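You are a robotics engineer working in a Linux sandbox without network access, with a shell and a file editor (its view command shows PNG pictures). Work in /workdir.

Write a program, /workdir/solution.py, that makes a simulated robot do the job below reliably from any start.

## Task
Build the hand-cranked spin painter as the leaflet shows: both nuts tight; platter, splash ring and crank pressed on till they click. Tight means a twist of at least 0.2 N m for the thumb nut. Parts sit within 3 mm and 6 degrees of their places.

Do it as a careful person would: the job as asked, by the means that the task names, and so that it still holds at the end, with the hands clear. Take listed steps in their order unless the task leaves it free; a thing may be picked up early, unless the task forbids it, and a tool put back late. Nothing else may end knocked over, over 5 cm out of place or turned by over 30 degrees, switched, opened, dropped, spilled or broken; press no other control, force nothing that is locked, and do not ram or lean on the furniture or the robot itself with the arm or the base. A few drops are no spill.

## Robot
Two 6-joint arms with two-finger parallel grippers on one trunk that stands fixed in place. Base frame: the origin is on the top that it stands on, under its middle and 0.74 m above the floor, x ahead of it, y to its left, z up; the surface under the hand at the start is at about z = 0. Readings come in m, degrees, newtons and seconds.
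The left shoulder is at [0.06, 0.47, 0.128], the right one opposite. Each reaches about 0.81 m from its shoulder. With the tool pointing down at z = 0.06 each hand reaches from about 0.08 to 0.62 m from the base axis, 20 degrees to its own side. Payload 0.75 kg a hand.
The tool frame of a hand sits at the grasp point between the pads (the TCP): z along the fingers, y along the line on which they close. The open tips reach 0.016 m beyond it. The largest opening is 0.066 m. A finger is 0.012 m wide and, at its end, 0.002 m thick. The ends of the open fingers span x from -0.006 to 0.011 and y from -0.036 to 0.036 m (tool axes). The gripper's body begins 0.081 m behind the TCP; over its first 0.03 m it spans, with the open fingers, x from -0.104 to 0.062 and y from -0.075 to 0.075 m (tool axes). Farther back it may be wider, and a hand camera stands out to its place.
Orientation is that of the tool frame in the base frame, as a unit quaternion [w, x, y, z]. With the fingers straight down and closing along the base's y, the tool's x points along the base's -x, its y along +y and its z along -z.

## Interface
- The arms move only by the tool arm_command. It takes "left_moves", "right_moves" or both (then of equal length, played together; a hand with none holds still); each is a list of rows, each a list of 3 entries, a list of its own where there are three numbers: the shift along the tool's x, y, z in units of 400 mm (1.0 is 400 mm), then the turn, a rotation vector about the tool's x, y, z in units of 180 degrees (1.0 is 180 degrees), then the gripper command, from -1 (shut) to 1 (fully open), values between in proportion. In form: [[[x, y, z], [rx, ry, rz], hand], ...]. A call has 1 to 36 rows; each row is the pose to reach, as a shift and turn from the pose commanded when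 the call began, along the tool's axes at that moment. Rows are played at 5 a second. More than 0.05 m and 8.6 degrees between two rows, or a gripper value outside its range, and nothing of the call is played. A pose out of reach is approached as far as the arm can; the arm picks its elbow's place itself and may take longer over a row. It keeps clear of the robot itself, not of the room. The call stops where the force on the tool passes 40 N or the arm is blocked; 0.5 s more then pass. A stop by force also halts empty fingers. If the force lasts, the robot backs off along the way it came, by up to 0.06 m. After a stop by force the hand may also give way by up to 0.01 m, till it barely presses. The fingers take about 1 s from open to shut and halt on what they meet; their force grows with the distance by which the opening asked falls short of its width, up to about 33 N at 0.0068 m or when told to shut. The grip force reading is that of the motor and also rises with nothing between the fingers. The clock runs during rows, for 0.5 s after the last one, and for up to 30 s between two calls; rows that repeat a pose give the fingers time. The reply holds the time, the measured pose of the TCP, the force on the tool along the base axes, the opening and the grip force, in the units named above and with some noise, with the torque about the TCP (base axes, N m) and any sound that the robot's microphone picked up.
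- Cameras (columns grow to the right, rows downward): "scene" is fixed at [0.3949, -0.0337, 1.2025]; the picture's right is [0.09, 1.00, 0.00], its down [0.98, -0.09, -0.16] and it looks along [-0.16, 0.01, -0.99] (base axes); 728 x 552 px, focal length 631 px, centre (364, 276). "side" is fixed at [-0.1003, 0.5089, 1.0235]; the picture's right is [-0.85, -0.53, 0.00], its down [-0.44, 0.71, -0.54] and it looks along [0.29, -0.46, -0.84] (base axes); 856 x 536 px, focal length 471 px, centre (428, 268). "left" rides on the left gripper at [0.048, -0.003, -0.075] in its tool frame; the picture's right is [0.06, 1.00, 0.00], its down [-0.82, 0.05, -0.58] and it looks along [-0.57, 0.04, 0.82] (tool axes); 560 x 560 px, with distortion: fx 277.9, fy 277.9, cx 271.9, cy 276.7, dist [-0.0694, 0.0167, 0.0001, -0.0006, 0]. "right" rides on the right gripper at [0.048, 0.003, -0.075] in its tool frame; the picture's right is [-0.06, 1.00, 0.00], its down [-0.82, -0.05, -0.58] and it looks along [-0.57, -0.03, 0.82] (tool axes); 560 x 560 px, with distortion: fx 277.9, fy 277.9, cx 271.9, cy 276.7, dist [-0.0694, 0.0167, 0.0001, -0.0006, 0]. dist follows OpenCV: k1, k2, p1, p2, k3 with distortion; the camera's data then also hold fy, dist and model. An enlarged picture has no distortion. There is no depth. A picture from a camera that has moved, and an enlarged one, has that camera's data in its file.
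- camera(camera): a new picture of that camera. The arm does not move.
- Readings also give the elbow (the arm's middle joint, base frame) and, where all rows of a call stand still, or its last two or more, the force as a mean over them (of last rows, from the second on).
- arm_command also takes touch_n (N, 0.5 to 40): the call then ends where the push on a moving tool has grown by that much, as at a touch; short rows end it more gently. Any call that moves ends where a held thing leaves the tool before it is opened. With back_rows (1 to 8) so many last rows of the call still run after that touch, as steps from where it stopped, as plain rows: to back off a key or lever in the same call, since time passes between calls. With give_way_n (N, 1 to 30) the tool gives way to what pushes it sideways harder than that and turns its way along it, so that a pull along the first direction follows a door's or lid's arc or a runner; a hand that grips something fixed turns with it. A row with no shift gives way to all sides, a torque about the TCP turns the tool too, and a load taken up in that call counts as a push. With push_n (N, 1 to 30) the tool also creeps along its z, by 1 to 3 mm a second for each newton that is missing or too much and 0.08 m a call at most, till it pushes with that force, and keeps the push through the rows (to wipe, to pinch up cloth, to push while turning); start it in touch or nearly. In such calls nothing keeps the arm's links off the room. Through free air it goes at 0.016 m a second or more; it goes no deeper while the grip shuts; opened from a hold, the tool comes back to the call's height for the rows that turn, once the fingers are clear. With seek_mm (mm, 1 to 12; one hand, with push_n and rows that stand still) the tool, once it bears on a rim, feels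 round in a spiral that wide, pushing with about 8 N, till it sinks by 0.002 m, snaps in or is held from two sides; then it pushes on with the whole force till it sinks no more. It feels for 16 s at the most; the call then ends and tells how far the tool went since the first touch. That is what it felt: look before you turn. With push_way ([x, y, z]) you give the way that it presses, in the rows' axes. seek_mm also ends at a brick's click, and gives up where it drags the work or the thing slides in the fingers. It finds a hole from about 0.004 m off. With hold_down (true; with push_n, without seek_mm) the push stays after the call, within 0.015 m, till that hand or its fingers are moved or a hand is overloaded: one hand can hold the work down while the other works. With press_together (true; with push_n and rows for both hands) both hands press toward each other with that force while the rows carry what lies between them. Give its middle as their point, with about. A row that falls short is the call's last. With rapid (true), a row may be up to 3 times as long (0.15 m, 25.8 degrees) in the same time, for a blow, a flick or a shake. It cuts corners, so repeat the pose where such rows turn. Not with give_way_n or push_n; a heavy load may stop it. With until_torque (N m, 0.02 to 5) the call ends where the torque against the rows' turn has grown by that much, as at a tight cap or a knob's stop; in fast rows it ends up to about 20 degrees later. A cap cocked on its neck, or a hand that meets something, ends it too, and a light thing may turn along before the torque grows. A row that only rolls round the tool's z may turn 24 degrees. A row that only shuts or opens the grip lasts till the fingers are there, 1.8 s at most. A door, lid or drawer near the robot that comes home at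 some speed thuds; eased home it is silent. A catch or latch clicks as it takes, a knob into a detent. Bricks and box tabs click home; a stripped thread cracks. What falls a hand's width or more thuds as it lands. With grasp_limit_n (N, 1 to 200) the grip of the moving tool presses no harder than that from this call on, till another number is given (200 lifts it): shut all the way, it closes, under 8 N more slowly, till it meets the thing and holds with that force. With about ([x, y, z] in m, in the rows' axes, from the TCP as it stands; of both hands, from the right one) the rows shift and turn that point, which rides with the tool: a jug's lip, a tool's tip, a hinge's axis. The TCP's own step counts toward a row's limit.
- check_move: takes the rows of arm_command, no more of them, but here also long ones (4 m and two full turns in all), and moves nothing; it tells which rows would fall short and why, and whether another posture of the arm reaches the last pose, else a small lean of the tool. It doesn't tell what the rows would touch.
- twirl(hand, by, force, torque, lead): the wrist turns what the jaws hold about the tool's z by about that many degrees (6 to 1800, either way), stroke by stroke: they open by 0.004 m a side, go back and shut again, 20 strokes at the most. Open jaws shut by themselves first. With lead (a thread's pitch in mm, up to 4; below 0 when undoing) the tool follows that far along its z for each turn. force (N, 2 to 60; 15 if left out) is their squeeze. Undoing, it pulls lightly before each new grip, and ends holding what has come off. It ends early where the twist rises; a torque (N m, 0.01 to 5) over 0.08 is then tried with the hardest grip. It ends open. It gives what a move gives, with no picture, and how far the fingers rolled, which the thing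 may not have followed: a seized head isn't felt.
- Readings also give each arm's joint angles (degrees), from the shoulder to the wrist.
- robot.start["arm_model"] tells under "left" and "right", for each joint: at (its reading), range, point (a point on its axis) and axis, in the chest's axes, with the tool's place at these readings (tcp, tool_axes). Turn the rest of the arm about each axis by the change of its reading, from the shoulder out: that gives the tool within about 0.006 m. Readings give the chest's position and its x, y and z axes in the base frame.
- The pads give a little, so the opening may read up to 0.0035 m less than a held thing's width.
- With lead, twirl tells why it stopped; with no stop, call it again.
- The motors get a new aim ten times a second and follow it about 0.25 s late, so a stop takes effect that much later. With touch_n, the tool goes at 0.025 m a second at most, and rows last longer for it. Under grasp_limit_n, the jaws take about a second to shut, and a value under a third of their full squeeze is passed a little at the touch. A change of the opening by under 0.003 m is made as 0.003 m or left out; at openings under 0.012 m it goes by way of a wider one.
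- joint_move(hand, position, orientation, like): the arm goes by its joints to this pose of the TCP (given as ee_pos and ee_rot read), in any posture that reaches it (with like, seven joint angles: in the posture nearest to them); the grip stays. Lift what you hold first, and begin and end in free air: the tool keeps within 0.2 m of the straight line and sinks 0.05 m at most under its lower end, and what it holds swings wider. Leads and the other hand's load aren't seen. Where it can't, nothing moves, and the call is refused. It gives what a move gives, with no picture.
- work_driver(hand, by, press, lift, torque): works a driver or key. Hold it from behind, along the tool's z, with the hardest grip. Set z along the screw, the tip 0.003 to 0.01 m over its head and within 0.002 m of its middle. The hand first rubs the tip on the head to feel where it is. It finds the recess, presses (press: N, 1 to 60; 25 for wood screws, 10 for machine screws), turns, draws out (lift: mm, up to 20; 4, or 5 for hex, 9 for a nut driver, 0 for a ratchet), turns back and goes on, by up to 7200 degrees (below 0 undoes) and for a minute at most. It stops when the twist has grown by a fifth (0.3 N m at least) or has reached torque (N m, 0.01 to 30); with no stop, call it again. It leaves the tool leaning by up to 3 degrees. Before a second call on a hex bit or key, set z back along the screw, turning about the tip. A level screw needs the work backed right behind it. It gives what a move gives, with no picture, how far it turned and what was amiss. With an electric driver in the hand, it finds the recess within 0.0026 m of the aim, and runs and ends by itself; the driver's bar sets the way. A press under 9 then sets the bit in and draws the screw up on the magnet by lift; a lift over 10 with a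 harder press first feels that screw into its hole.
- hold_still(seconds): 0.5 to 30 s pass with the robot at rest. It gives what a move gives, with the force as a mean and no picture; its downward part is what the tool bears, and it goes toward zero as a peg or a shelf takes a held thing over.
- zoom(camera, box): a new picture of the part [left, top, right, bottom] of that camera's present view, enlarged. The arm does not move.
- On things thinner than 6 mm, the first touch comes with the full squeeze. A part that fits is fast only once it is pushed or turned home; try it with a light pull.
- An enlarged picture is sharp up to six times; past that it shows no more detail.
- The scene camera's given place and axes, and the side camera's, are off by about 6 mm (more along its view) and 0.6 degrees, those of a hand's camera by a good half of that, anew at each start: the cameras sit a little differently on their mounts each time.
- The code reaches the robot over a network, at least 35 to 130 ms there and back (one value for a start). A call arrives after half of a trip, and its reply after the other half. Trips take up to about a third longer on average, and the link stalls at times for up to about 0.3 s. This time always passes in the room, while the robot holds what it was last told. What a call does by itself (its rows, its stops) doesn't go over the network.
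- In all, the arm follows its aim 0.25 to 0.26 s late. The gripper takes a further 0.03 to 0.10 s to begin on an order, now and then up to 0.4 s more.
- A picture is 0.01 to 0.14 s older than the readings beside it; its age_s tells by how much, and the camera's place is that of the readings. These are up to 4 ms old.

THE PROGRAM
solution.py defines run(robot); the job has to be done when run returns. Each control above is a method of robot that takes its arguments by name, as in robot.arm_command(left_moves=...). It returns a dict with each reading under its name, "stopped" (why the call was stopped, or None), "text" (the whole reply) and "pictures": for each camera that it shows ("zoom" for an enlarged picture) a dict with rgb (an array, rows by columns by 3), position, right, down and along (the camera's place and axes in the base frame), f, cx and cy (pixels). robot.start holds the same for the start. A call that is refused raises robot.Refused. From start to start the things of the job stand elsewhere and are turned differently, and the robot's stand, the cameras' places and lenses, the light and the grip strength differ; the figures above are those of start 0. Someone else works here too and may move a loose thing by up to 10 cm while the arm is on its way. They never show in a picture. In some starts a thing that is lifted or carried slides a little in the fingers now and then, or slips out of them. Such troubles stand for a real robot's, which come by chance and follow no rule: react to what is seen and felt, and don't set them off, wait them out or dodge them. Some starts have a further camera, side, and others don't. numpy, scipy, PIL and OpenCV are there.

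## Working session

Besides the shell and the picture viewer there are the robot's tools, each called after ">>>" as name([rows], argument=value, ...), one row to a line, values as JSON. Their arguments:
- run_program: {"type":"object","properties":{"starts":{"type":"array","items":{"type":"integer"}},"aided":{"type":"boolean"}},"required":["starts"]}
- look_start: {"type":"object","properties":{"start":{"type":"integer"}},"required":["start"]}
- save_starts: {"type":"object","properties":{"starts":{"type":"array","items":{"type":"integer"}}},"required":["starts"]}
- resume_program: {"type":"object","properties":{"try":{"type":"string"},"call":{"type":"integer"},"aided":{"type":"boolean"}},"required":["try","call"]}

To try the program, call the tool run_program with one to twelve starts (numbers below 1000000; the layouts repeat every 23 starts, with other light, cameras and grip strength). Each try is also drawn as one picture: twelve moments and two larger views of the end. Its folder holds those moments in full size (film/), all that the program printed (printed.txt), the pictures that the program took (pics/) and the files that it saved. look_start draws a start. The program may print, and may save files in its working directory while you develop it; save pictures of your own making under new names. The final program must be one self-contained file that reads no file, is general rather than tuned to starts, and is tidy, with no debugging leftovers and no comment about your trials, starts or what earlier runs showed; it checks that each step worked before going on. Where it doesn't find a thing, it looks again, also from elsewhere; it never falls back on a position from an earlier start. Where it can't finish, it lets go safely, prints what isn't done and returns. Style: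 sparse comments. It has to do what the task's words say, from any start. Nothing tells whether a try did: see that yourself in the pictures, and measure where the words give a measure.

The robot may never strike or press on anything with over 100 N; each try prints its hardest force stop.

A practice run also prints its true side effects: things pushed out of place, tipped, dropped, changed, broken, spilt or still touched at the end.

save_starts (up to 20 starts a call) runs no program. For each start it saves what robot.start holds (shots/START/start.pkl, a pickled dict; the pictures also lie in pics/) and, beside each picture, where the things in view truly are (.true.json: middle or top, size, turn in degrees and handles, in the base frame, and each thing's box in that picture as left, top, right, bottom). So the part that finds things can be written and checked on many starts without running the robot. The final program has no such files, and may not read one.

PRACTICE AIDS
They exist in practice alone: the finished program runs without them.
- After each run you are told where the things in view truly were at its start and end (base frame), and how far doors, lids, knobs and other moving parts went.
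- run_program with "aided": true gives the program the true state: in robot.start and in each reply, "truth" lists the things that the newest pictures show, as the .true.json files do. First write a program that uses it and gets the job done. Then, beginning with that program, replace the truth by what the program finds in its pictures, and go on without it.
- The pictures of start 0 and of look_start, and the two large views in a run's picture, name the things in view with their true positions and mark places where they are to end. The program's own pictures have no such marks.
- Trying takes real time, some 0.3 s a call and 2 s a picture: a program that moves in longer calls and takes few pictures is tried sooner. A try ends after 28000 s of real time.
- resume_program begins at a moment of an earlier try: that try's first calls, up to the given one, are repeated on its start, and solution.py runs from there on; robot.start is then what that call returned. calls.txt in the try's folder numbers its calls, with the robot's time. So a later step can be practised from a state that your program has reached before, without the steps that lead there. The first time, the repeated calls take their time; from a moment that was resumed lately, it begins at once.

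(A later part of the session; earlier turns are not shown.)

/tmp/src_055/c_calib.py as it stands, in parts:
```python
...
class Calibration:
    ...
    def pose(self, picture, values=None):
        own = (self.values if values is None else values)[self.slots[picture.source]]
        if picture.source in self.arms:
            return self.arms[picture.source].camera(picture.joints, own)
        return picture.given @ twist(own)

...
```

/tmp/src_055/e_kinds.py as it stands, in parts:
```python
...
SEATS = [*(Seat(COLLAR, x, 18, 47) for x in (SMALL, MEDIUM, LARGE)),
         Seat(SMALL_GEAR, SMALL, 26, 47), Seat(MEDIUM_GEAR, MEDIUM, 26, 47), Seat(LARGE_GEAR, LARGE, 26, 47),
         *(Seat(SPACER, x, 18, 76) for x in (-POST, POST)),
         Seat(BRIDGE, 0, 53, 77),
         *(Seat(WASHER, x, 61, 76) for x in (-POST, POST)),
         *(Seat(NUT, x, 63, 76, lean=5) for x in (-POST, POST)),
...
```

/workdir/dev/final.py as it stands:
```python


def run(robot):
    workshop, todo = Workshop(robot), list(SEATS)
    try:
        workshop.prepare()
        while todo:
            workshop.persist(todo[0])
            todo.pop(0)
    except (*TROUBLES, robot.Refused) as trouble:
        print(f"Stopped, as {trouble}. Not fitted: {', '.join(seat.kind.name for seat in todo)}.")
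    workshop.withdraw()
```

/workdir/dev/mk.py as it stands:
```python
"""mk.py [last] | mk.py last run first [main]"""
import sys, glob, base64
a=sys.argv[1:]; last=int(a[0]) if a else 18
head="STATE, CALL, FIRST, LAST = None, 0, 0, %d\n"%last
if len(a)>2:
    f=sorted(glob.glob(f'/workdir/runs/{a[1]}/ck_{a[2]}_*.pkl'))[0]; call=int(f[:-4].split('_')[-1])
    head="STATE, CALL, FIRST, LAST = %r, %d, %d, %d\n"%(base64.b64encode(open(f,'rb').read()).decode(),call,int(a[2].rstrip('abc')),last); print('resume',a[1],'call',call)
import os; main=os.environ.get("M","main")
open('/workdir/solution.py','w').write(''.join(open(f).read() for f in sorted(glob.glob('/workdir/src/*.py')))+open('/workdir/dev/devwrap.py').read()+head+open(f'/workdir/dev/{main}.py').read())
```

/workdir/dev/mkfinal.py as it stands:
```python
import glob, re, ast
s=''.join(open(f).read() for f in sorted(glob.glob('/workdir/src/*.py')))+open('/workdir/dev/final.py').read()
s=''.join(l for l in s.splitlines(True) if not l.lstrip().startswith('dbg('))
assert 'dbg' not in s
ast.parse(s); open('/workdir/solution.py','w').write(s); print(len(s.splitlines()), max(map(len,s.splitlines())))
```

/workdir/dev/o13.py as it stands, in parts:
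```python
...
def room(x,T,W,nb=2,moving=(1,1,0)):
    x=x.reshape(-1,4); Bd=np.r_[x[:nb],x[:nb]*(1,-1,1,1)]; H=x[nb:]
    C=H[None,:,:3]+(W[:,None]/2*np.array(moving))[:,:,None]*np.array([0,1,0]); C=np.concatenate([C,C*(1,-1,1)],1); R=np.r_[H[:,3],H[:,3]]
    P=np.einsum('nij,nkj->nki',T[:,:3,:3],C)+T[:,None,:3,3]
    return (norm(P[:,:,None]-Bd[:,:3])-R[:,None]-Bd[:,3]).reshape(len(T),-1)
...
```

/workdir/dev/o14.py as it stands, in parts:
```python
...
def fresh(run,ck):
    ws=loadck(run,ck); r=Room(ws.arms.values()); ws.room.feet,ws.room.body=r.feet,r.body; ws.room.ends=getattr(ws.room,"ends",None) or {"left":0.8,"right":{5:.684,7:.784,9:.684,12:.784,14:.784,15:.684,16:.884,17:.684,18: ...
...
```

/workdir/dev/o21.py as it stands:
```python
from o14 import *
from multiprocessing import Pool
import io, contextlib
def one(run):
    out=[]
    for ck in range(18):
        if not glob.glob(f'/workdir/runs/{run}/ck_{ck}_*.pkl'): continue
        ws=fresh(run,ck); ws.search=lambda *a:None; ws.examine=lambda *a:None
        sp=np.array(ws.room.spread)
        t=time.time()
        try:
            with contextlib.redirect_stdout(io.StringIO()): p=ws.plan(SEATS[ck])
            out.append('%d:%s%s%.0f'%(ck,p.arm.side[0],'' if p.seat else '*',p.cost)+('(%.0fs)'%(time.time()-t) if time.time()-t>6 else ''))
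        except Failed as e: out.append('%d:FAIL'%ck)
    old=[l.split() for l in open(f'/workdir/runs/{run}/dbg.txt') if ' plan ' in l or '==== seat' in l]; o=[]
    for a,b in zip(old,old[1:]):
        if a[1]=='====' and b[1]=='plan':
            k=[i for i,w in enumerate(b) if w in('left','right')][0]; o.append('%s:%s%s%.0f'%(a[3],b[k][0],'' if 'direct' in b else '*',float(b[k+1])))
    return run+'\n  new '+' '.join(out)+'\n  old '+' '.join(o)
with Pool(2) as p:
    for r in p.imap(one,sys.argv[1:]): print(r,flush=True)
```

```bash
cd /workdir/dev; export PYTHONPATH=.:$PYTHONPATH; python o21.py 052_start92 052_start93 053_start94 053_start95 053_start96 053_start97 053_start98 053_start99 052_start77 051_start78 051_start79 052_start80 2>&1 | tail -40; python names.py; cat fuzz.py | head -50
```

```text
052_start92
  new 0:r1 1:r1 2:l3 3:r2 4:r0 5:r0 6:l4 7:r0 8:l0 9:l10 10:r5 11:l4 12:FAIL 13:l1
  old 0:r1 1:r1 2:l3 3:r2 4:r0 5:r0 6:l4 7:r0 8:l0 9:l10 10:r5 11:l4 13:l1
052_start93
  new 0:r4 1:r1 2:r4 3:r4 4:r1 5:r0 6:l0 7:r0 8:l1 9:l8 10:r7 11:l1 12:FAIL 13:l0 14:l0
  old 0:r4 1:r1 2:r1 3:r4 4:r1 5:r0 6:l0 7:r0 8:l1 9:l8 10:r7 11:l1 12:l*2 13:l0 14:l0
053_start94
  new 0:r2 1:r0 2:r3 3:r2 4:r1 5:r0 6:r*0 7:r1 8:l2 9:l12 10:r5 11:l2 12:l*41(15s) 13:l0 14:l1 15:l1
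  old 0:r2 1:r0 2:r1 3:r2 4:r1 5:r0 6:r*0 7:r1 8:l2 9:l12 10:r5 11:l2 12:l*41 13:l0 14:l1 15:l1
053_start95
  new 0:r0 1:l1 2:r0 3:r0 4:r1 5:r0 6:r*0 7:r0 8:l1 9:FAIL 10:r3 11:l1 12:l*1 13:l0 14:l0
  old 0:r0 1:l1 2:r1 3:r0 4:r0 5:r0 6:r*0 7:r0 8:l1 10:r3 11:l1 12:l*1 13:l0 14:l0
053_start96
  new 0:r1 1:r0 2:r0 3:l0 4:r0 5:r0 6:l1 7:r5 8:l1 9:l12 10:r5 11:l2 12:l*7 13:l0 14:l0 15:l1 16:l1 17:r*21(12s)
  old 0:r1 1:r0 2:r0 3:l0 4:r0 5:r0 6:l1 7:r5 8:l1 9:l12 10:r5 11:l2 12:l*7 13:l0 14:l0 15:l1 16:l1 17:r*21
053_start97
  new 0:r0 1:r0 2:FAIL 3:r0 4:r0 5:r0 6:r1 7:r0 8:r0 9:r5 10:r5 11:r*5 12:FAIL 13:l1 14:l1 15:r1 16:l1 17:r*23
  old 0:r0 1:r0 2:r2 3:r0 4:r0 5:r0 6:r1 7:r0 8:r0 9:r5 10:r5 11:r*5 12:l*2 13:l1 14:l2 15:r1 16:l1 17:r*21
053_start98
  new 0:r1 1:r0 2:r4 3:r1 4:r0 5:r0 6:r*0 7:r0 8:l0 9:r11 10:r5 11:l2 12:l*40(24s) 13:l0 14:l1 15:l1 16:l1 17:r*20(12s)
  old 0:r1 1:r0 2:r4 3:r1 4:r0 5:r0 6:r*0 7:r0 8:l0 9:r11 10:r5 11:l2 12:l*40 13:l0 14:l1 15:l1 16:l1 17:r*20
053_start99
  new 0:r0 1:r0 2:r0 3:r0 4:r0 5:r0 6:r0 7:r0 8:r0
  old 0:r0 1:r0 2:r0 3:r0 4:r0 5:r0 6:r0 7:r0 8:r0
052_start77
  new 0:l0 1:r0 2:r0 3:r1 4:r0 5:r0 6:l0 7:r4 8:l0 9:r12 10:r5 11:l*3 12:r3 13:l0 14:l0
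  old 0:l0 1:r0 2:r0 3:r1 4:r0 5:r0 6:l0 7:r4 8:l0 9:r12 10:r5 11:l*3 12:r3 13:l0 14:l0
051_start78
  new 0:r0 1:r0 2:r0 3:r0
  old 0:r0 1:r0 2:r0 3:r0
051_start79
  new 0:r0 1:l0 2:r3 3:r0 4:r0 5:r0 6:r*1 7:r1 8:r0 9:l6 10:FAIL 11:l2
  old 0:r0 1:l0 2:r3 3:r0 4:r0 5:r0 6:r*1 7:r1 8:r0 9:l6 11:l2
052_start80
  new 0:l0 1:r0 2:r0 3:r12 4:r0 5:r0 6:r*0 7:r0 8:l1 9:r11 10:r5 11:l1 12:FAIL 13:l0 14:l0 15:l1 16:l1 17:r*21
  old 0:l0 1:r0 2:r0 3:r12 4:r0 5:r0 6:r*0 7:r0 8:l1 9:r12 10:r5 11:l1 12:l*1 13:l0 14:l0 15:l1 16:l1 17:r*21
undefined set()
attrs set()
unused {'loads', 'persist', 'checkpoint', 'withdraw', 'prepare', 'persistent_id', 'run', 'Workshop', 'persistent_load', 'Recorder', 'save'}
"""fuzz.py run ck seed [rate]: runs the building code on a kinematic stand-in, with random troubles, to shake out exceptions"""
import sys
exec(open('/workdir/dev/lib.py').read())
run, ck, seed = sys.argv[1], sys.argv[2], int(sys.argv[3]); RATE = float(sys.argv[4]) if len(sys.argv) > 4 else 0.01
rng = np.random.default_rng(seed); VERB = os.environ.get('V')
def dbg(*a):
    if VERB or str(a[0]).startswith('TROUBLE'): print(*a, [f.name for f in traceback.extract_tb(a[1].__traceback__)][1:] if str(a[0]).startswith('TROUBLE') else '')
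class Mock:
    class Refused(Exception): pass
    def __init__(s): s.n = 0; s.start = FakeRobot('/workdir/runs/' + run).start
    def bind(s, ws):
        s.ws = ws; s.aim = {k: a.aim.copy() for k, a in ws.arms.items()}; s.q = {k: a.q.copy() for k, a in ws.arms.items()}; s.w = {k: 0.066 for k in ws.arms}; s.want = 0.02
    def reply(s, **more):
        r = dict(stopped=None, time=0, text='')
        for k, a in s.ws.arms.items():
            T = a.chain(s.q[k])[-1]; fn = sys._getframe(); names = []
            while fn: names.append(fn.f_code.co_name); fn = fn.f_back
            r.update({k + '_ee_pos': T[:3, 3], k + '_ee_rot': np.roll(Rotation.from_matrix(T[:3, :3]).as_quat(), 1), k + '_joint angles': np.insert(s.q[k] * a.signs / DEG, 2, 0),
                      k + '_grip_width': s.w[k], k + '_force': [0, 0, 12.0 * (rng.random() < (0.5 if 'press_ring' == names[4] else RATE))], k + '_grasp_force': 30, k + '_ft_torque': [0, 0, 0.45 * ('tighten' in names) * (rng.random() < 0.7)]})
        if 'press' in names and rng.random() < 0.25: r['heard'] = 'click'
        r.update(more); return r
    def arm_command(s, left_moves=None, right_moves=None, **o):
        s.n += 1; k = 'left' if left_moves else 'right'; a = s.ws.arms[k]; rows = left_moves or right_moves; assert 1 <= len(rows) <= 36
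        Ds = [twist([*np.array(r[0]) * 0.4, *np.array(r[1]) * np.pi]) for r in rows]
        for A, B in zip([np.eye(4)] + Ds, Ds):
            d = inv(A) @ B; rv = rotvec(d); roll = norm(rv[:2]) < 1e-3 and norm(d[:3, 3]) < 1e-4
            if norm(d[:3, 3]) > 0.05 or norm(rv) > (24 if roll else 8.6) * DEG: print('ROW TOO LONG', norm(d[:3, 3]), norm(rv) / DEG, [f.name for f in traceback.extract_stack()[-5:-1]]); raise s.Refused('row')
        T0 = a.chain(s.aim[k])[-1]
        for D in Ds:
            s.aim[k] = a.solve(T0 @ D); pull = s.aim[k] - a.lead(s.q[k], 0); b = a.friction(s.q[k]); s.q[k] = s.q[k] + pull - pull.clip(-b, b)
        g = (rows[-1][2] + 1) * 0.033
        if g > 1e-4: s.w[k] = g
        elif s.w[k] > s.want: s.w[k] = s.want - 0.001
        if g < 1e-4 and rng.random() < RATE / 5: s.w[k] = 0.0
        stop = ('until_torque' in o and rng.random() < 0.3) or rng.random() < RATE / 10
        if stop: s.aim[k] = s.q[k].copy()
        return s.reply(stopped='torque' if stop else None)
    def joint_move(s, hand, position, orientation):
        a = s.ws.arms[hand]; s.aim[hand] = a.solve(frame(Rotation.from_quat(np.roll(orientation, -1)).as_matrix(), position)); return s.reply()
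    def pic(s, camera):
        s.n += 1
        if camera in s.ws.arms: a = s.ws.arms[camera]; T = a.chain(s.q[camera])[-1] @ a.mount
        else: T = s.ws.fixed[camera].given
        return dict(rgb=np.zeros((560, 560, 3), np.uint8), f=278., cx=280., cy=280., right=T[:3, 0], down=T[:3, 1], along=T[:3, 2], position=T[:3, 3])
    def camera(s, camera): return dict(pictures={camera: s.pic(camera)})
    def zoom(s, camera, box): return dict(pictures={'zoom': s.pic(camera)})
_R = rb = Mock(); ws = loadck(run, ck); rb.bind(ws); ws.calibration.add = lambda p: None; ws.missed = getattr(ws, "missed", [])
fresh = Workshop(rb); fresh.__dict__.update(ws.__dict__); ws = fresh; rb.ws = ws
for k, v in vars(Room(ws.arms.values())).items(): ws.room.__dict__.setdefault(k, v)
homes = [(p.kind, p.T.copy()) for p in ws.room.parts]
```

```bash
cd /workdir/dev; export PYTHONPATH=.:$PYTHONPATH; cat > /tmp/t.py <<'EOF'
from o14 import *
for run,ck in (('052_start93',12),('053_start97',2),('053_start97',12),('052_start80',12),('052_start92',12)):
    ws=fresh(run,ck); k=SEATS[ck].kind; print(run,ck,[(pose(p.T),p.fitted,round(p.score,2)) for p in ws.room.parts if p.kind is k and not p.fitted])
EOF
python /tmp/t.py; sed -i 's/^for k, v in vars(Room(ws.arms.values())).items(): ws.room.__dict__.setdefault(k, v)/for k, v in vars(Room(ws.arms.values())).items(): ws.room.__dict__[k] = v if k in ("feet", "body") else ws.room.__dict__.get(k, v)/' fuzz.py; (timeout 500 python fuzz.py 055_start21 0 1 0.03 2>&1 | tail -12 | cut -c1-220) & (timeout 500 python fuzz.py 055_start22 0 2 0.03 2>&1 | tail -12| cut -c1-220); wait
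```

```text
052_start93 12 []
053_start97 2 [('[-19.2 48.9 10.0 | -92.3 tilt 90.0]', False, np.float64(0.66))]
053_start97 12 []
052_start80 12 []
052_start92 12 [('[223.4 254.6 13.1 | -146.5 tilt 90.0]', False, np.float64(0.61)), ('[238.5 110.5 92.2 | 178.1 tilt 141.4]', False, np.float64(0.37)), ('[205.8 -46.6 47.6 | 123.9 tilt 103.5]', False, np.float64(0.31))]
seat 12 118 28
TROUBLE the hand met something on its way down  ['fit', 'bring', 'take', 'take', 'approach']
splash tub: the hand met something on its way down
seat 13 61 30
seat 14 39 31
seat 15 33 32
seat 16 53 33
TROUBLE the crank has left the fingers  ['fit', 'bring', 'sink', 'feel']
crank: the crank has left the fingers
TROUBLE the hand met something on its way down  ['fit', 'bring', 'take', 'take', 'approach']
crank: the hand met something on its way down
seat 17 159 56
seat 14 226 56
seat 15 59 59
TROUBLE the hand met something on its way down  ['fit', 'bring', 'take', 'take', 'approach']
splash ring: the hand met something on its way down
TROUBLE the hand met something on its way down  ['fit', 'bring', 'set_down', 'approach']
splash ring: the hand met something on its way down
seat 16 139 69
TROUBLE the crank lies otherwise than it had seemed  ['fit', 'bring', 'take', 'take', 'inspect']
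crank: the crank lies otherwise than it had seemed
TROUBLE the hand met something on its way down  ['fit', 'bring', 'take', 'take', 'approach']
crank: the hand met something on its way down
seat 17 130 112
```

```bash
cd /workdir/dev; export PYTHONPATH=.:$PYTHONPATH; rm -rf /tmp/src_058; cp -r ../src /tmp/src_058; python mkfinal.py; awk 'length>128' ../solution.py; M=main python mk.py; tail -25 ../solution.py | head -8
```

```text
2325 128
        if 'find_work' in names: return out
        _R.fits.append(dict(by=names[:3], solids=solids, T=T, picture=bare, spread=spread, pivot=pivot, others=others, out=out))
        dbg('      fit', len(_R.fits) - 1, names[0] if names[0] != 'judge' else names[1], 'pic', picture.no, six(difference(out[0], T)), '%.2f' % out[1])
    return out
STATE, CALL, FIRST, LAST = None, 0, 0, 18

def run(robot):
    robot = Recorder(robot); t = time.time(); k = -1
```

>>> run_program(starts=[41,62,43,44,35,122])

```text
start 41: the program ran to its end; ended at 599 s after 417 calls; force stops 0; side effects: none; picture: runs/058_start41/film.png
truly, at the start (base frame, m): spinner base middle [0.289, -0.196, 0.038], turned -91.0 degrees; axle collar middle [0.268, -0.494, 0.004], turned 105.0 degrees; axle collar middle [0.127, -0.57, 0.004], turned 55.0 degrees; axle collar middle [0.265, -0.431, 0.004], turned 79.0 degrees; large gear middle [0.384, -0.462, 0.026], turned -65.0 degrees; medium gear middle [0.54, -0.462, 0.013], turned -44.0 degrees; small gear middle [0.374, -0.597, 0.03], turned -172.0 degrees; bridge plate middle [0.399, -0.081, 0.02], turned -90.0 degrees; long spacer middle [0.188, -0.236, 0.018], turned -116.0 degrees; washer middle [0.479, -0.283, 0.014], turned -93.0 degrees; long spacer middle [0.524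, -0.577, 0.018], turned 149.0 degrees; washer middle [0.476, -0.334, 0.014], turned -93.0 degrees; splash tub middle [0.228, 0.227, 0.028], turned -134.0 degrees; small blank canvas middle [0.361, 0.314, 0.009], turned -94.0 degrees; thumb nut middle [0.48, -0.054, 0.007], turned -39.0 degrees; thumb nut middle [0.137, -0.214, 0.007], turned 173.0 degrees
truly, at the end (base frame, m): spinner base middle [0.289, -0.196, 0.038], turned -91.0 degrees; axle collar middle [0.289, -0.183, 0.022], turned 167.0 degrees; axle collar middle [0.127, -0.57, 0.004], turned 55.0 degrees; axle collar middle [0.29, -0.138, 0.022], turned 126.0 degrees; large gear middle [0.384, -0.462, 0.026], turned -65.0 degrees; medium gear middle [0.54, -0.462, 0.013], turned -44.0 degrees; small gear middle [0.374, -0.597, 0.03], turned -172.0 degrees; bridge plate middle [0.399, -0.081, 0.02], turned -90.0 degrees; long spacer middle [0.188, -0.236, 0.018], turned -116.0 degrees; washer middle [0.479, -0.283, 0.014], turned -93.0 degrees; long spacer middle [0.524, -0.577, 0.018], turned 149.0 degrees; washer middle [0.476, -0.334, 0.014], turned -93.0 degrees; splash tub middle [0.228, 0.227, 0.028], turned -134.0 degrees; small blank canvas middle [0.361, 0.314, 0.009], turned -94.0 degrees; thumb nut middle [0.48, -0.054, 0.007], turned -39.0 degrees; thumb nut middle [0.137, -0.214, 0.007], turned 173.0 degrees
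axle collar: no hand can get there
axle collar: no hand can get there
axle collar: no hand can get there
axle collar: no hand can get there
axle collar: no hand can get there
axle collar: no hand can get there
axle collar: no hand can get there
axle collar: no hand can get there
axle collar: no hand can get there
axle collar: no hand can get there
axle collar: no hand can get there
axle collar: no hand can get there
GAVE UP 2
2 e} could not be fitted")
<run_path>.Failed: the axle collar could not be fitted

start 62: the program ran to its end; ended at 3019 s after 1665 calls; force stops 0; side effects: none; picture: runs/058_start62/film.png
truly, at the start (base frame, m): spinner base middle [0.283, -0.308, 0.038], turned -88.0 degrees; axle collar middle [0.174, -0.366, 0.004], turned -65.0 degrees; axle collar middle [0.419, -0.669, 0.004], turned -108.0 degrees; axle collar middle [0.209, -0.594, 0.004], turned -160.0 degrees; large gear middle [0.411, -0.571, 0.026], turned -168.0 degrees; medium gear middle [0.266, -0.685, 0.013], turned -23.0 degrees; small gear middle [0.55, -0.566, 0.03], turned 125.0 degrees; bridge plate middle [0.402, -0.308, 0.02], turned -86.0 degrees; long spacer middle [0.133, -0.29, 0.018], turned 136.0 degrees; washer middle [0.476, -0.377, 0.014], turned -77.0 degrees; long spacer middle [0.098, -0.585, 0.018], turned -107.0 degrees; washer middle [0.488, -0.428, 0.014], turned -77.0 degrees; splash tub middle [0.253, -0.053, 0.028], turned -93.0 degrees; small blank canvas middle [0.375, 0.176, 0.009], turned 161.0 degrees; thumb nut middle [0.474, -0.266, 0.007], turned -4.0 degrees; thumb nut middle [0.496, -0.172, 0.007], turned 143.0 degrees
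truly, at the end (base frame, m): spinner base middle [0.281, -0.312, 0.038], turned -87.0 degrees; large gear middle [0.285, -0.379, 0.052], turned -132.0 degrees; medium gear middle [0.281, -0.298, 0.039], turned 86.0 degrees; small gear middle [0.278, -0.253, 0.056], turned -116.0 degrees; bridge plate middle [0.281, -0.312, 0.061], turned -87.0 degrees; long spacer middle [0.273, -0.167, 0.035], turned 121.0 degrees; splash tub middle [0.277, -0.254, 0.089], turned -136.0 degrees; small blank canvas middle [0.375, 0.176, 0.009], turned 161.0 degrees; thumb nut middle [0.274, -0.167, 0.069], turned -75.0 degrees; thumb nut middle [0.289, -0.456, 0.069], turned -114.0 degrees; platter middle [0.184, -0.206, 0.015], turned -173.0 degrees; splash ring middle [0.422, -0.016, 0.012], turned 6.0 degrees; crank middle [0.299, -0.561, 0.01], turned -107.0 degrees; split cup middle [0.36, 0.42, 0.025], turned -84.0 degrees; flower strainer middle [0.44, 0.34, 0.027], turned -90.0 degrees; blue spout cap middle [0.287, 0.39, 0.012], turned 90.0 degrees
platter: the part slipped out of the fingers
platter: the platter was not where it had been seen
platter: the platter was not where it had been seen
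platter: the platter was not where it had been seen
platter: the platter was not where it had been seen
platter: the platter lies otherwise than it had seemed
platter: the platter was not where it had been seen
platter: the platter was not where it had been seen
platter: the platter was not where it had been seen
platter: the platter was not where it had been seen
platter: the platter was not where it had been seen
platter: the platter was not where it had been seen
GAVE UP 14
small blank canvas: no hand can bring the small blank canvas
small blank canvas: no hand can bring the small blank canvas
small blank canvas: the base was not where it had been seen
15                   ^^^^^^
AttributeError: 'NoneType' object has no attribute 'T'

start 43: the program ran to its end; ended at 1491 s after 1213 calls; force stops 0; side effects: none; picture: runs/058_start43/film.png
truly, at the start (base frame, m): spinner base middle [0.292, 0.021, 0.038], turned -92.0 degrees; axle collar middle [0.261, -0.201, 0.004], turned -168.0 degrees; axle collar middle [0.128, -0.035, 0.004], turned -54.0 degrees; axle collar middle [0.273, -0.383, 0.004], turned 20.0 degrees; large gear middle [0.412, -0.248, 0.026], turned 84.0 degrees; medium gear middle [0.09, -0.274, 0.013], turned -13.0 degrees; small gear middle [0.33, -0.487, 0.03], turned 178.0 degrees; bridge plate middle [0.41, 0.02, 0.02], turned -90.0 degrees; long spacer middle [0.166, -0.084, 0.018], turned -55.0 degrees; washer middle [0.499, -0.091, 0.014], turned -90.0 degrees; long spacer middle [0.158, -0.205, 0.018], turned -135.0 degrees; washer middle [0.499, -0.143, 0.014], turned -90.0 degrees; splash tub middle [0.135, 0.259, 0.028], turned 4.0 degrees; small blank canvas middle [0.443, 0.482, 0.009], turned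 -98.0 degrees; thumb nut middle [0.468, 0.005, 0.007], turned -104.0 degrees; thumb nut middle [0.123, 0.054, 0.007], turned -106.0 degrees
truly, at the end (base frame, m): spinner base middle [0.281, 0.024, 0.038], turned -93.0 degrees; axle collar middle [0.284, 0.083, 0.022], turned -27.0 degrees; large gear middle [0.277, -0.043, 0.052], turned 87.0 degrees; medium gear middle [0.282, 0.037, 0.039], turned -146.0 degrees; bridge plate middle [0.281, 0.023, 0.061], turned -93.0 degrees; long spacer middle [0.289, 0.168, 0.035], turned -87.0 degrees; washer middle [0.272, -0.121, 0.062], turned 172.0 degrees; long spacer middle [0.272, -0.121, 0.035], turned -152.0 degrees; washer middle [0.289, 0.168, 0.062], turned -33.0 degrees; splash tub middle [0.284, 0.083, 0.089], turned 47.0 degrees; small blank canvas middle [0.284, 0.083, 0.1], turned 177.0 degrees; thumb nut middle [0.272, -0.121, 0.069], turned 92.0 degrees; thumb nut middle [0.289, 0.169, 0.069], turned -10.0 degrees; platter middle [0.284, 0.083, 0.089], turned -3.0 degrees; splash ring middle [0.284, 0.083, 0.122], turned 12.0 degrees; crank middle [0.276, -0.06, 0.083], turned -93.0 degrees
washer: a pose is out of reach
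done 1488.9 2658

start 44: the program ran to its end; ended at 1768 s after 1570 calls; force stops 0; side effects: none; picture: runs/058_start44/film.png
truly, at the start (base frame, m): spinner base middle [0.287, 0.028, 0.038], turned -97.0 degrees; axle collar middle [0.165, 0.095, 0.004], turned 75.0 degrees; axle collar middle [0.066, -0.291, 0.004], turned -179.0 degrees; axle collar middle [0.557, -0.393, 0.004], turned 174.0 degrees; large gear middle [0.374, -0.306, 0.026], turned -7.0 degrees; medium gear middle [0.389, -0.449, 0.013], turned 53.0 degrees; small gear middle [0.304, -0.429, 0.03], turned 126.0 degrees; bridge plate middle [0.132, 0.129, 0.009], turned 88.0 degrees; long spacer middle [0.133, -0.309, 0.018], turned 143.0 degrees; washer middle [0.482, -0.099, 0.014], turned -94.0 degrees; long spacer middle [0.252, -0.204, 0.018], turned -133.0 degrees; washer middle [0.478, -0.151, 0.014], turned -94.0 degrees; splash tub middle [0.252, 0.286, 0.028], turned 90.0 degrees; small blank canvas middle [0.422, 0.432, 0.009], turned -135.0 degrees; thumb nut middle [0.482, 0.042, 0.007], turned 154.0 degrees; thumb nut middle [0.454, 0.182, 0.007], turned -86.0 degrees
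truly, at the end (base frame, m): spinner base middle [0.282, 0.028, 0.038], turned -95.0 degrees; large gear middle [0.276, -0.039, 0.052], turned 14.0 degrees; medium gear middle [0.283, 0.041, 0.039], turned 167.0 degrees; bridge plate middle [0.282, 0.028, 0.061], turned -95.0 degrees; washer middle [0.295, 0.173, 0.062], turned -44.0 degrees; long spacer middle [0.295, 0.172, 0.035], turned -110.0 degrees; splash tub middle [0.287, 0.087, 0.089], turned 117.0 degrees; small blank canvas middle [0.287, 0.087, 0.1], turned 174.0 degrees; thumb nut middle [0.27, -0.117, 0.069], turned -170.0 degrees; thumb nut middle [0.295, 0.172, 0.069], turned -1.0 degrees; platter middle [0.287, 0.087, 0.089], turned 84.0 degrees; splash ring middle [0.287, 0.087, 0.122], turned 13.0 degrees; crank middle [0.275, -0.056, 0.083], turned -95.0 degrees; measuring cup middle [0.355, 0.608, 0.024], turned -90.0 degrees; flower strainer middle [0.44, 0.64, 0.027], turned -90.0 degrees; yellow spout cap middle [0.287, 0.638, 0.012], turned 90.0 degrees
medium gear: the base was not where it had been seen
thumb nut: the part slipped out of the fingers
crank: the crank is not seen in the fingers
done 1766.5 3199

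start 35: the program ran to its end; ended at 1432 s after 1245 calls; force stops 0; side effects: none; picture: runs/058_start35/film.png
truly, at the start (base frame, m): spinner base middle [0.298, -0.177, 0.038], turned -91.0 degrees; axle collar middle [0.137, -0.35, 0.004], turned -158.0 degrees; axle collar middle [0.387, -0.568, 0.004], turned 149.0 degrees; axle collar middle [0.175, -0.188, 0.004], turned -59.0 degrees; large gear middle [0.392, -0.449, 0.026], turned 175.0 degrees; medium gear middle [0.089, -0.179, 0.013], turned 135.0 degrees; small gear middle [0.235, -0.487, 0.03], turned 19.0 degrees; bridge plate middle [0.41, -0.18, 0.02], turned -90.0 degrees; long spacer middle [0.627, -0.449, 0.018], turned 3.0 degrees; washer middle [0.496, -0.289, 0.014], turned -91.0 degrees; long spacer middle [0.49, -0.628, 0.018], turned 7.0 degrees; washer middle [0.495, -0.341, 0.014], turned -91.0 degrees; splash tub middle [0.259, 0.12, 0.028], turned -100.0 degrees; small blank canvas middle [0.159, -0.032, 0.009], turned -17.0 degrees; thumb nut middle [0.494, -0.195, 0.007], turned -106.0 degrees; thumb nut middle [0.474, -0.058, 0.007], turned -102.0 degrees
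truly, at the end (base frame, m): spinner base middle [0.291, -0.182, 0.038], turned -91.0 degrees; large gear middle [0.29, -0.249, 0.052], turned -173.0 degrees; medium gear middle [0.291, -0.168, 0.039], turned 126.0 degrees; bridge plate middle [0.291, -0.182, 0.061], turned -91.0 degrees; washer middle [0.29, -0.327, 0.062], turned 56.0 degrees; long spacer middle [0.293, -0.037, 0.035], turned 87.0 degrees; washer middle [0.292, -0.037, 0.062], turned -153.0 degrees; splash tub middle [0.292, -0.124, 0.089], turned -159.0 degrees; small blank canvas middle [0.291, -0.124, 0.1], turned -1.0 degrees; thumb nut middle [0.289, -0.327, 0.07], turned 24.0 degrees; thumb nut middle [0.293, -0.037, 0.069], turned -142.0 degrees; platter middle [0.292, -0.123, 0.089], turned -91.0 degrees; splash ring middle [0.292, -0.124, 0.122], turned -66.0 degrees; crank middle [0.29, -0.266, 0.083], turned -91.0 degrees; measuring cup middle [0.355, 0.408, 0.024], turned -90.0 degrees; flower strainer middle [0.44, 0.44, 0.027], turned -90.0 degrees
platter: the platter has left the fingers
done 1430.2 2619

start 122: the program ran to its end; ended at 1460 s after 1294 calls; force stops 0; side effects: none; picture: runs/058_start122/film.png
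truly, at the start (base frame, m): spinner base middle [0.263, -0.184, 0.038], turned -85.0 degrees; axle collar middle [0.232, -0.571, 0.004], turned 21.0 degrees; axle collar middle [0.277, -0.449, 0.004], turned 79.0 degrees; axle collar middle [0.333, -0.544, 0.004], turned -92.0 degrees; large gear middle [0.435, -0.447, 0.026], turned 144.0 degrees; medium gear middle [0.573, -0.44, 0.013], turned -52.0 degrees; small gear middle [0.326, -0.615, 0.03], turned -58.0 degrees; bridge plate middle [0.421, -0.174, 0.02], turned -92.0 degrees; long spacer middle [0.22, -0.489, 0.018], turned 67.0 degrees; washer middle [0.487, -0.266, 0.014], turned -91.0 degrees; long spacer middle [0.154, -0.264, 0.018], turned 117.0 degrees; washer middle [0.486, -0.318, 0.014], turned -91.0 degrees; splash tub middle [0.223, 0.09, 0.028], turned 176.0 degrees; small blank canvas middle [0.155, 0.341, 0.009], turned 76.0 degrees; thumb nut middle [0.481, -0.145, 0.007], turned 90.0 degrees; thumb nut middle [0.483, -0.196, 0.007], turned -16.0 degrees
truly, at the end (base frame, m): spinner base middle [0.261, -0.18, 0.038], turned -85.0 degrees; large gear middle [0.267, -0.246, 0.052], turned -176.0 degrees; medium gear middle [0.26, -0.166, 0.039], turned 14.0 degrees; bridge plate middle [0.261, -0.18, 0.061], turned -85.0 degrees; washer middle [0.273, -0.324, 0.062], turned -12.0 degrees; long spacer middle [0.274, -0.324, 0.035], turned 107.0 degrees; splash tub middle [0.255, -0.122, 0.089], turned 136.0 degrees; small blank canvas middle [0.256, -0.121, 0.1], turned -176.0 degrees; thumb nut middle [0.274, -0.324, 0.069], turned -46.0 degrees; thumb nut middle [0.249, -0.035, 0.069], turned -64.0 degrees; platter middle [0.256, -0.121, 0.089], turned 94.0 degrees; splash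 ring middle [0.255, -0.122, 0.122], turned 105.0 degrees; crank middle [0.268, -0.263, 0.083], turned -85.0 degrees; measuring cup middle [0.355, 0.408, 0.024], turned -90.0 degrees; flower strainer middle [0.44, 0.44, 0.027], turned -90.0 degrees; yellow spout cap middle [0.287, 0.438, 0.012], turned 90.0 degrees
done 1458.8 2812
```

```bash
cd /workdir/dev; grep -v " fit " ../runs/058_start41/dbg.txt | grep -v "approach\|lower" | sed -n '1,32p' | cut -c1-170; echo ...; grep -v " fit " ../runs/058_start41/dbg.txt | sed -n '/seat 2/,$p' | head -20 | cut -c1-200
```

```text
 159 bridge plate [400.4 -81.7 12.0 | -90.2 tilt 0.0] 1.49
 159 splash ring [528.0 128.9 0.0 | 0.0 tilt 0.0] 1.41
 159 washer rest [478.2 -309.2 0.0 | 87.2 tilt 0.0] 1.46
 159 base [290.1 -197.0 0.0 | -91.3 tilt 0.0] 1.12
 159 splash tub [230.9 226.9 0.0 | 0.0 tilt 0.0] 1.37
 159 small blank canvas [363.7 312.7 0.0 | 86.5 tilt 0.0] 1.43
 159 platter [143.0 -11.3 0.0 | 62.1 tilt 0.0] 1.37
 159 washer [479.5 -283.3 13.0 | 0.0 tilt 0.0] 1.67
 159 washer [476.9 -335.2 13.0 | 0.0 tilt 0.0] 1.46
 159 thumb nut [138.5 -213.5 0.0 | 6.6 tilt 0.0] 1.39
 159 long spacer [189.2 -236.2 0.0 | 0.0 tilt 0.0] 1.41
 159 thumb nut [481.0 -54.8 0.0 | 5.0 tilt 0.0] 1.33
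 159 long spacer [523.6 -577.5 0.0 | 0.0 tilt 0.0] 1.36
 159 medium gear [540.3 -463.0 0.0 | 0.7 tilt 0.0] 1.05
 159 axle collar [265.1 -430.8 0.0 | 0.0 tilt 0.0] 1.23
 159 large gear [383.8 -461.9 0.0 | -1.7 tilt 0.0] 0.86
 159 axle collar [267.8 -493.6 0.0 | 0.0 tilt 0.0] 1.14
 159 crank [409.8 -704.7 12.0 | 142.8 tilt 90.0] 0.73
 159 small gear [373.9 -597.4 0.0 | 7.6 tilt 0.0] 0.71
 159 axle collar [126.7 -569.3 0.0 | 0.0 tilt 0.0] 0.78
 159 platter [444.8 542.2 0.0 | -11.6 tilt 0.0] 0.52
 159 crank [234.1 499.9 12.0 | 69.8 tilt 90.0] 0.45
 159 small blank canvas [-100.2 69.6 0.0 | 78.4 tilt 0.0] 0.45
 159 bridge rest [400.4 -81.7 0.0 | -90.2 tilt 0.0] 9.0
 159 ==== seat 0 axle collar real 361 clock 191.6
 161 orient [0.66 0.14]
 161 plan axle collar [265.1 -430.8 0.0 | 0.0 tilt 0.0] direct right 0.0 0.0 0.0 [ 11. -11. 147.   1.  44.   1.] [ 55.  18. 103.   1.  58.   1.]
 164 sight (-0.64 0.40 0.00 | 0.00 0.00 0.00) 0.71
 166 inspect axle collar [264.6 -430.6 0.0 | 0.0 tilt 0.0] 0.75 1.00 
 172 grasp width 0.0178 0.02 33.4
 174 feel axle collar (-0.05 0.59 0.55 | -0.21 -0.17 -0.00) 0.71 width 0.0178
 174    carry (24.23 291.07 41.22 | 0.28 -0.82 44.59)
...
 239 ==== seat 2 axle collar real 451 clock 266.9
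 239 TROUBLE no hand can get there 
 242 find_work (0.03 0.07 0.00 | 0.00 0.00 0.12) 0.64 0.64
 257 TROUBLE no hand can get there 
 258 find_work (-0.00 0.01 0.00 | 0.00 0.00 0.02) 0.64 0.64
 273 TROUBLE no hand can get there 
 274 find_work (0.02 0.02 0.00 | 0.00 0.00 -0.01) 0.64 0.64
 289 TROUBLE no hand can get there 
 290 find_work (-0.01 -0.02 0.00 | 0.00 0.00 -0.00) 0.63 0.63
 305 TROUBLE no hand can get there 
 306 find_work (0.02 -0.01 0.00 | 0.00 0.00 -0.01) 0.63 0.63
 321 TROUBLE no hand can get there 
 322 find_work (0.00 -0.00 0.00 | 0.00 0.00 0.00) 0.62 0.62
 337 TROUBLE no hand can get there 
 338 find_work (0.01 0.05 0.00 | 0.00 0.00 0.01) 0.64 0.64
 353 TROUBLE no hand can get there 
 354 find_work (0.00 -0.03 0.00 | 0.00 0.00 0.01) 0.63 0.63
 369 TROUBLE no hand can get there 
 370 find_work (-0.01 0.02 0.00 | 0.00 0.00 -0.00) 0.64 0.64
 385 TROUBLE no hand can get there 
```

```bash
cd /workdir/dev; grep -v " fit " ../runs/058_start62/dbg.txt | sed -n '/seat 14/,$p' | grep -v "approach\|lower" | head -70 | cut -c1-190
```

```text
 778 ==== seat 14 platter real 1676 clock 953.6
 778 plan platter [142.1 180.5 0.0 | 0.9 tilt 0.0] relay [110.0 -90.0 0.0 | -135.0 tilt 0.0] left 0.2 0.0 0.2 [-73.   3. 126.  -1.  52.  15.] [-84.  50.  47.  -1.  84.  49.]
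 781 inspect platter [141.6 180.4 0.0 | -0.0 tilt 0.0] 0.62 1.00 
 787 grasp width 0.0318 0.0334 33.6
 789 feel platter (-0.88 0.13 0.77 | -0.11 -0.44 -0.15) 0.66 width 0.0318
 789    carry (-32.26 -267.87 -6.07 | -0.90 0.19 -45.23)
 791 feel platter (1.59 -0.05 3.05 | 0.11 0.68 -0.05) 0.50 width 0.0318
 791    carry (-2.59 5.40 -10.48 | 0.39 0.49 -0.36)
 799 plan platter [109.0 -90.3 0.0 | -45.0 tilt 0.0] direct right 0.0 0.0 0.0 [ 81.  15. 110.   1.  57.  34.] [ 43.  -4. 118.   1.  67.  38.]
 803 sight (-0.68 -0.28 0.00 | 0.00 0.00 -1.33) 0.58
 805 inspect platter [109.2 -89.6 0.0 | -44.9 tilt 0.0] 0.68 1.00 
 812 grasp width 0.0318 0.0334 32.9
 815 feel platter (-0.89 -0.50 0.73 | -0.01 -0.27 0.02) 0.65 width 0.0318
 815    carry (167.92 -163.50 80.20 | 0.58 -0.39 -42.04)
 816    [arm_command] heard: thud | stopped in row 6 (right hand): the held thing left the tool; the commanded pose is now the measured one
 816 TROUBLE the part slipped out of the fingers 
 819 find_work (0.04 -0.15 0.00 | 0.00 0.00 0.17) 0.74 0.74
 837 check platter (-0.05 -0.08 5.17 | 5.49 4.45 -29.99) 0.09 0.02 excess 9.9
 840 check platter (-0.07 -0.06 0.28 | -2.76 -3.10 -0.89) 0.11 0.00 excess 3.1
 843 check platter (0.08 -0.06 -10.19 | -0.41 3.14 0.53) 0.09 0.04 excess -8.0
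 843 plan platter [186.6 -203.6 1.9 | -114.6 tilt 14.8] direct right 2.2 1.3 0.9 [ 75.   1. 130. -18.  52. -70.] [ 43.  -5. 119.   1.  67. 128.]
 846 sight (0.22 -0.14 0.00 | 0.00 0.00 -1.33) 0.60
 850 inspect platter [187.7 -203.9 4.8 | -118.8 tilt 9.1] 0.40 1.00 perched True
 850 TROUBLE the platter was not where it had been seen 
 853 find_work (-0.19 -0.42 0.00 | 0.00 0.00 0.10) 0.73 0.73
 871 check platter (-0.01 -1.01 -2.44 | -0.40 -3.18 -4.46) 0.15 0.00 excess -0.3
 874 check platter (0.10 -1.10 2.66 | -0.34 2.96 9.59) 0.10 0.15 excess 4.7
 877 check platter (-0.94 -0.07 12.86 | -0.32 -0.15 4.00) 0.12 0.00 excess 13.1
 877 plan platter [357.4 197.2 17.2 | -21.4 tilt 2.0] relay [110.0 90.0 0.0 | -90.0 tilt 0.0] left 1.5 0.0 0.0 [-42.  17. 102.   1.  61. -23.] [-81.  16. 108.  -1.  58.   7.]
 881 inspect platter [372.3 169.9 49.1 | 4.1 tilt 138.3] 0.36 0.87 perched True
 881 TROUBLE the platter was not where it had been seen 
 884 find_work (-0.29 -0.39 0.00 | 0.00 0.00 0.03) 0.73 0.73
 902 check platter (-0.06 -0.04 -9.78 | -3.52 0.24 2.33) 0.10 0.02 excess -7.4
 905 check platter (-0.13 -0.03 -0.22 | -0.28 -0.12 -2.23) 0.08 0.00 excess -0.0
 909 check platter (-1.93 1.01 -1.95 | -10.17 -1.78 26.86) 0.09 0.02 excess 4.9
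 909 plan platter [187.0 -204.1 1.2 | -20.6 tilt 16.0] direct right 3.6 1.6 2.0 [ 75.   0. 131. -20.  51. 107.] [ 43.  -4. 118.   1.  67.  38.]
 912 sight (0.05 -0.08 0.00 | 0.00 0.00 -0.00) 0.57
 915 inspect platter [160.1 -198.7 100.0 | -20.1 tilt 94.2] 0.57 0.91 perched False
 915 TROUBLE the platter was not where it had been seen 
 918 find_work (-0.01 -0.49 0.00 | 0.00 0.00 0.13) 0.74 0.74
 936 check platter (2.05 0.01 4.93 | -3.43 2.73 -3.50) 0.11 0.02 excess 7.9
 939 check platter (-0.15 -0.06 -4.99 | -0.18 2.83 3.39) 0.12 0.00 excess -3.1
 942 check platter (-0.01 -0.05 -5.18 | -0.29 0.33 -1.93) 0.15 0.02 excess -4.9
 942 plan platter [350.9 426.7 18.4 | 105.8 tilt 14.1] relay [125.0 -90.0 0.0 | -90.0 tilt 0.0] left 2.6 0.1 0.4 [ -8.   4. 121.  -1.  61. -25.] [-82.  42.  64.  -2.  66.   7.]
 946 inspect platter [346.7 432.2 2.9 | 11.2 tilt 21.0] 0.18 0.93 
 946 TROUBLE the platter was not where it had been seen 
 949 find_work (-0.12 -0.17 0.00 | 0.00 0.00 0.15) 0.73 0.73
 967 check platter (0.06 0.01 -3.75 | 5.97 -0.14 3.09) 0.09 0.15 excess 0.3
 970 check platter (-0.06 2.07 4.74 | 0.19 0.38 -29.16) 0.09 0.10 excess 5.0
 973 check platter (0.03 -0.04 5.25 | 4.13 -5.28 -25.11) 0.12 0.00 excess 9.7
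1070 plan platter [365.5 454.0 17.5 | 96.5 tilt 2.9] relay [170.0 105.0 0.0 | -75.0 tilt 0.0] left 2.9 0.0 0.0 [ -4.   4. 121.   0.  59. -12.] [-72.  16. 108.  -1.  58.   2.]
1074 inspect platter [366.3 416.9 98.7 | -167.3 tilt 112.4] 0.68 0.25 perched False
1074 TROUBLE the platter lies otherwise than it had seemed 
1077 find_work (0.03 0.28 0.00 | 0.00 0.00 0.07) 0.73 0.73
1095 check platter (0.06 2.00 0.15 | -2.84 0.04 -0.98) 0.10 0.02 excess 2.1
1098 check platter (0.07 0.99 -0.13 | -0.22 -3.14 -2.44) 0.10 0.02 excess 2.0
1101 check platter (-0.01 0.03 -10.13 | -0.23 -0.01 0.33) 0.10 0.04 excess -10.0
1105 inspect platter [378.8 424.9 54.6 | -26.8 tilt 155.6] 0.31 0.92 perched False
1105 TROUBLE the platter was not where it had been seen 
1107 find_work (0.11 0.21 0.00 | 0.00 0.00 0.04) 0.78 0.78
1125 check platter (-0.09 -0.92 -2.23 | -2.80 -3.18 -0.29) 0.15 0.00 excess 0.7
1128 check platter (0.02 -0.05 2.47 | -0.01 -0.03 4.00) 0.08 0.12 excess 2.5
1131 check platter (0.07 0.07 -7.84 | -3.09 -3.52 -1.66) 0.09 0.00 excess -4.7
1184 plan platter [349.6 441.8 18.6 | 98.2 tilt 7.4] relay [170.0 -75.0 0.0 | -120.0 tilt 0.0] left 3.2 0.2 0.0 [ -1.   3. 122.  -7.  61.  -7.] [-78.  49.  50.  -1.  83.  41.]
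1188 inspect platter [370.9 428.0 55.7 | -0.3 tilt 166.8] 0.36 0.96 perched False
1188 TROUBLE the platter was not where it had been seen 
1191 find_work (-0.40 0.26 0.00 | 0.00 0.00 0.15) 0.73 0.73
1209 check platter (-2.07 2.04 7.56 | -3.47 -2.42 23.64) 0.13 0.00 excess 10.4
1212 check platter (-1.01 0.08 12.34 | -2.92 0.13 0.25) 0.13 0.00 excess 14.3
1215 check platter (0.02 0.01 -7.70 | 0.16 -0.09 24.61) 0.05 0.02 excess -7.6
```

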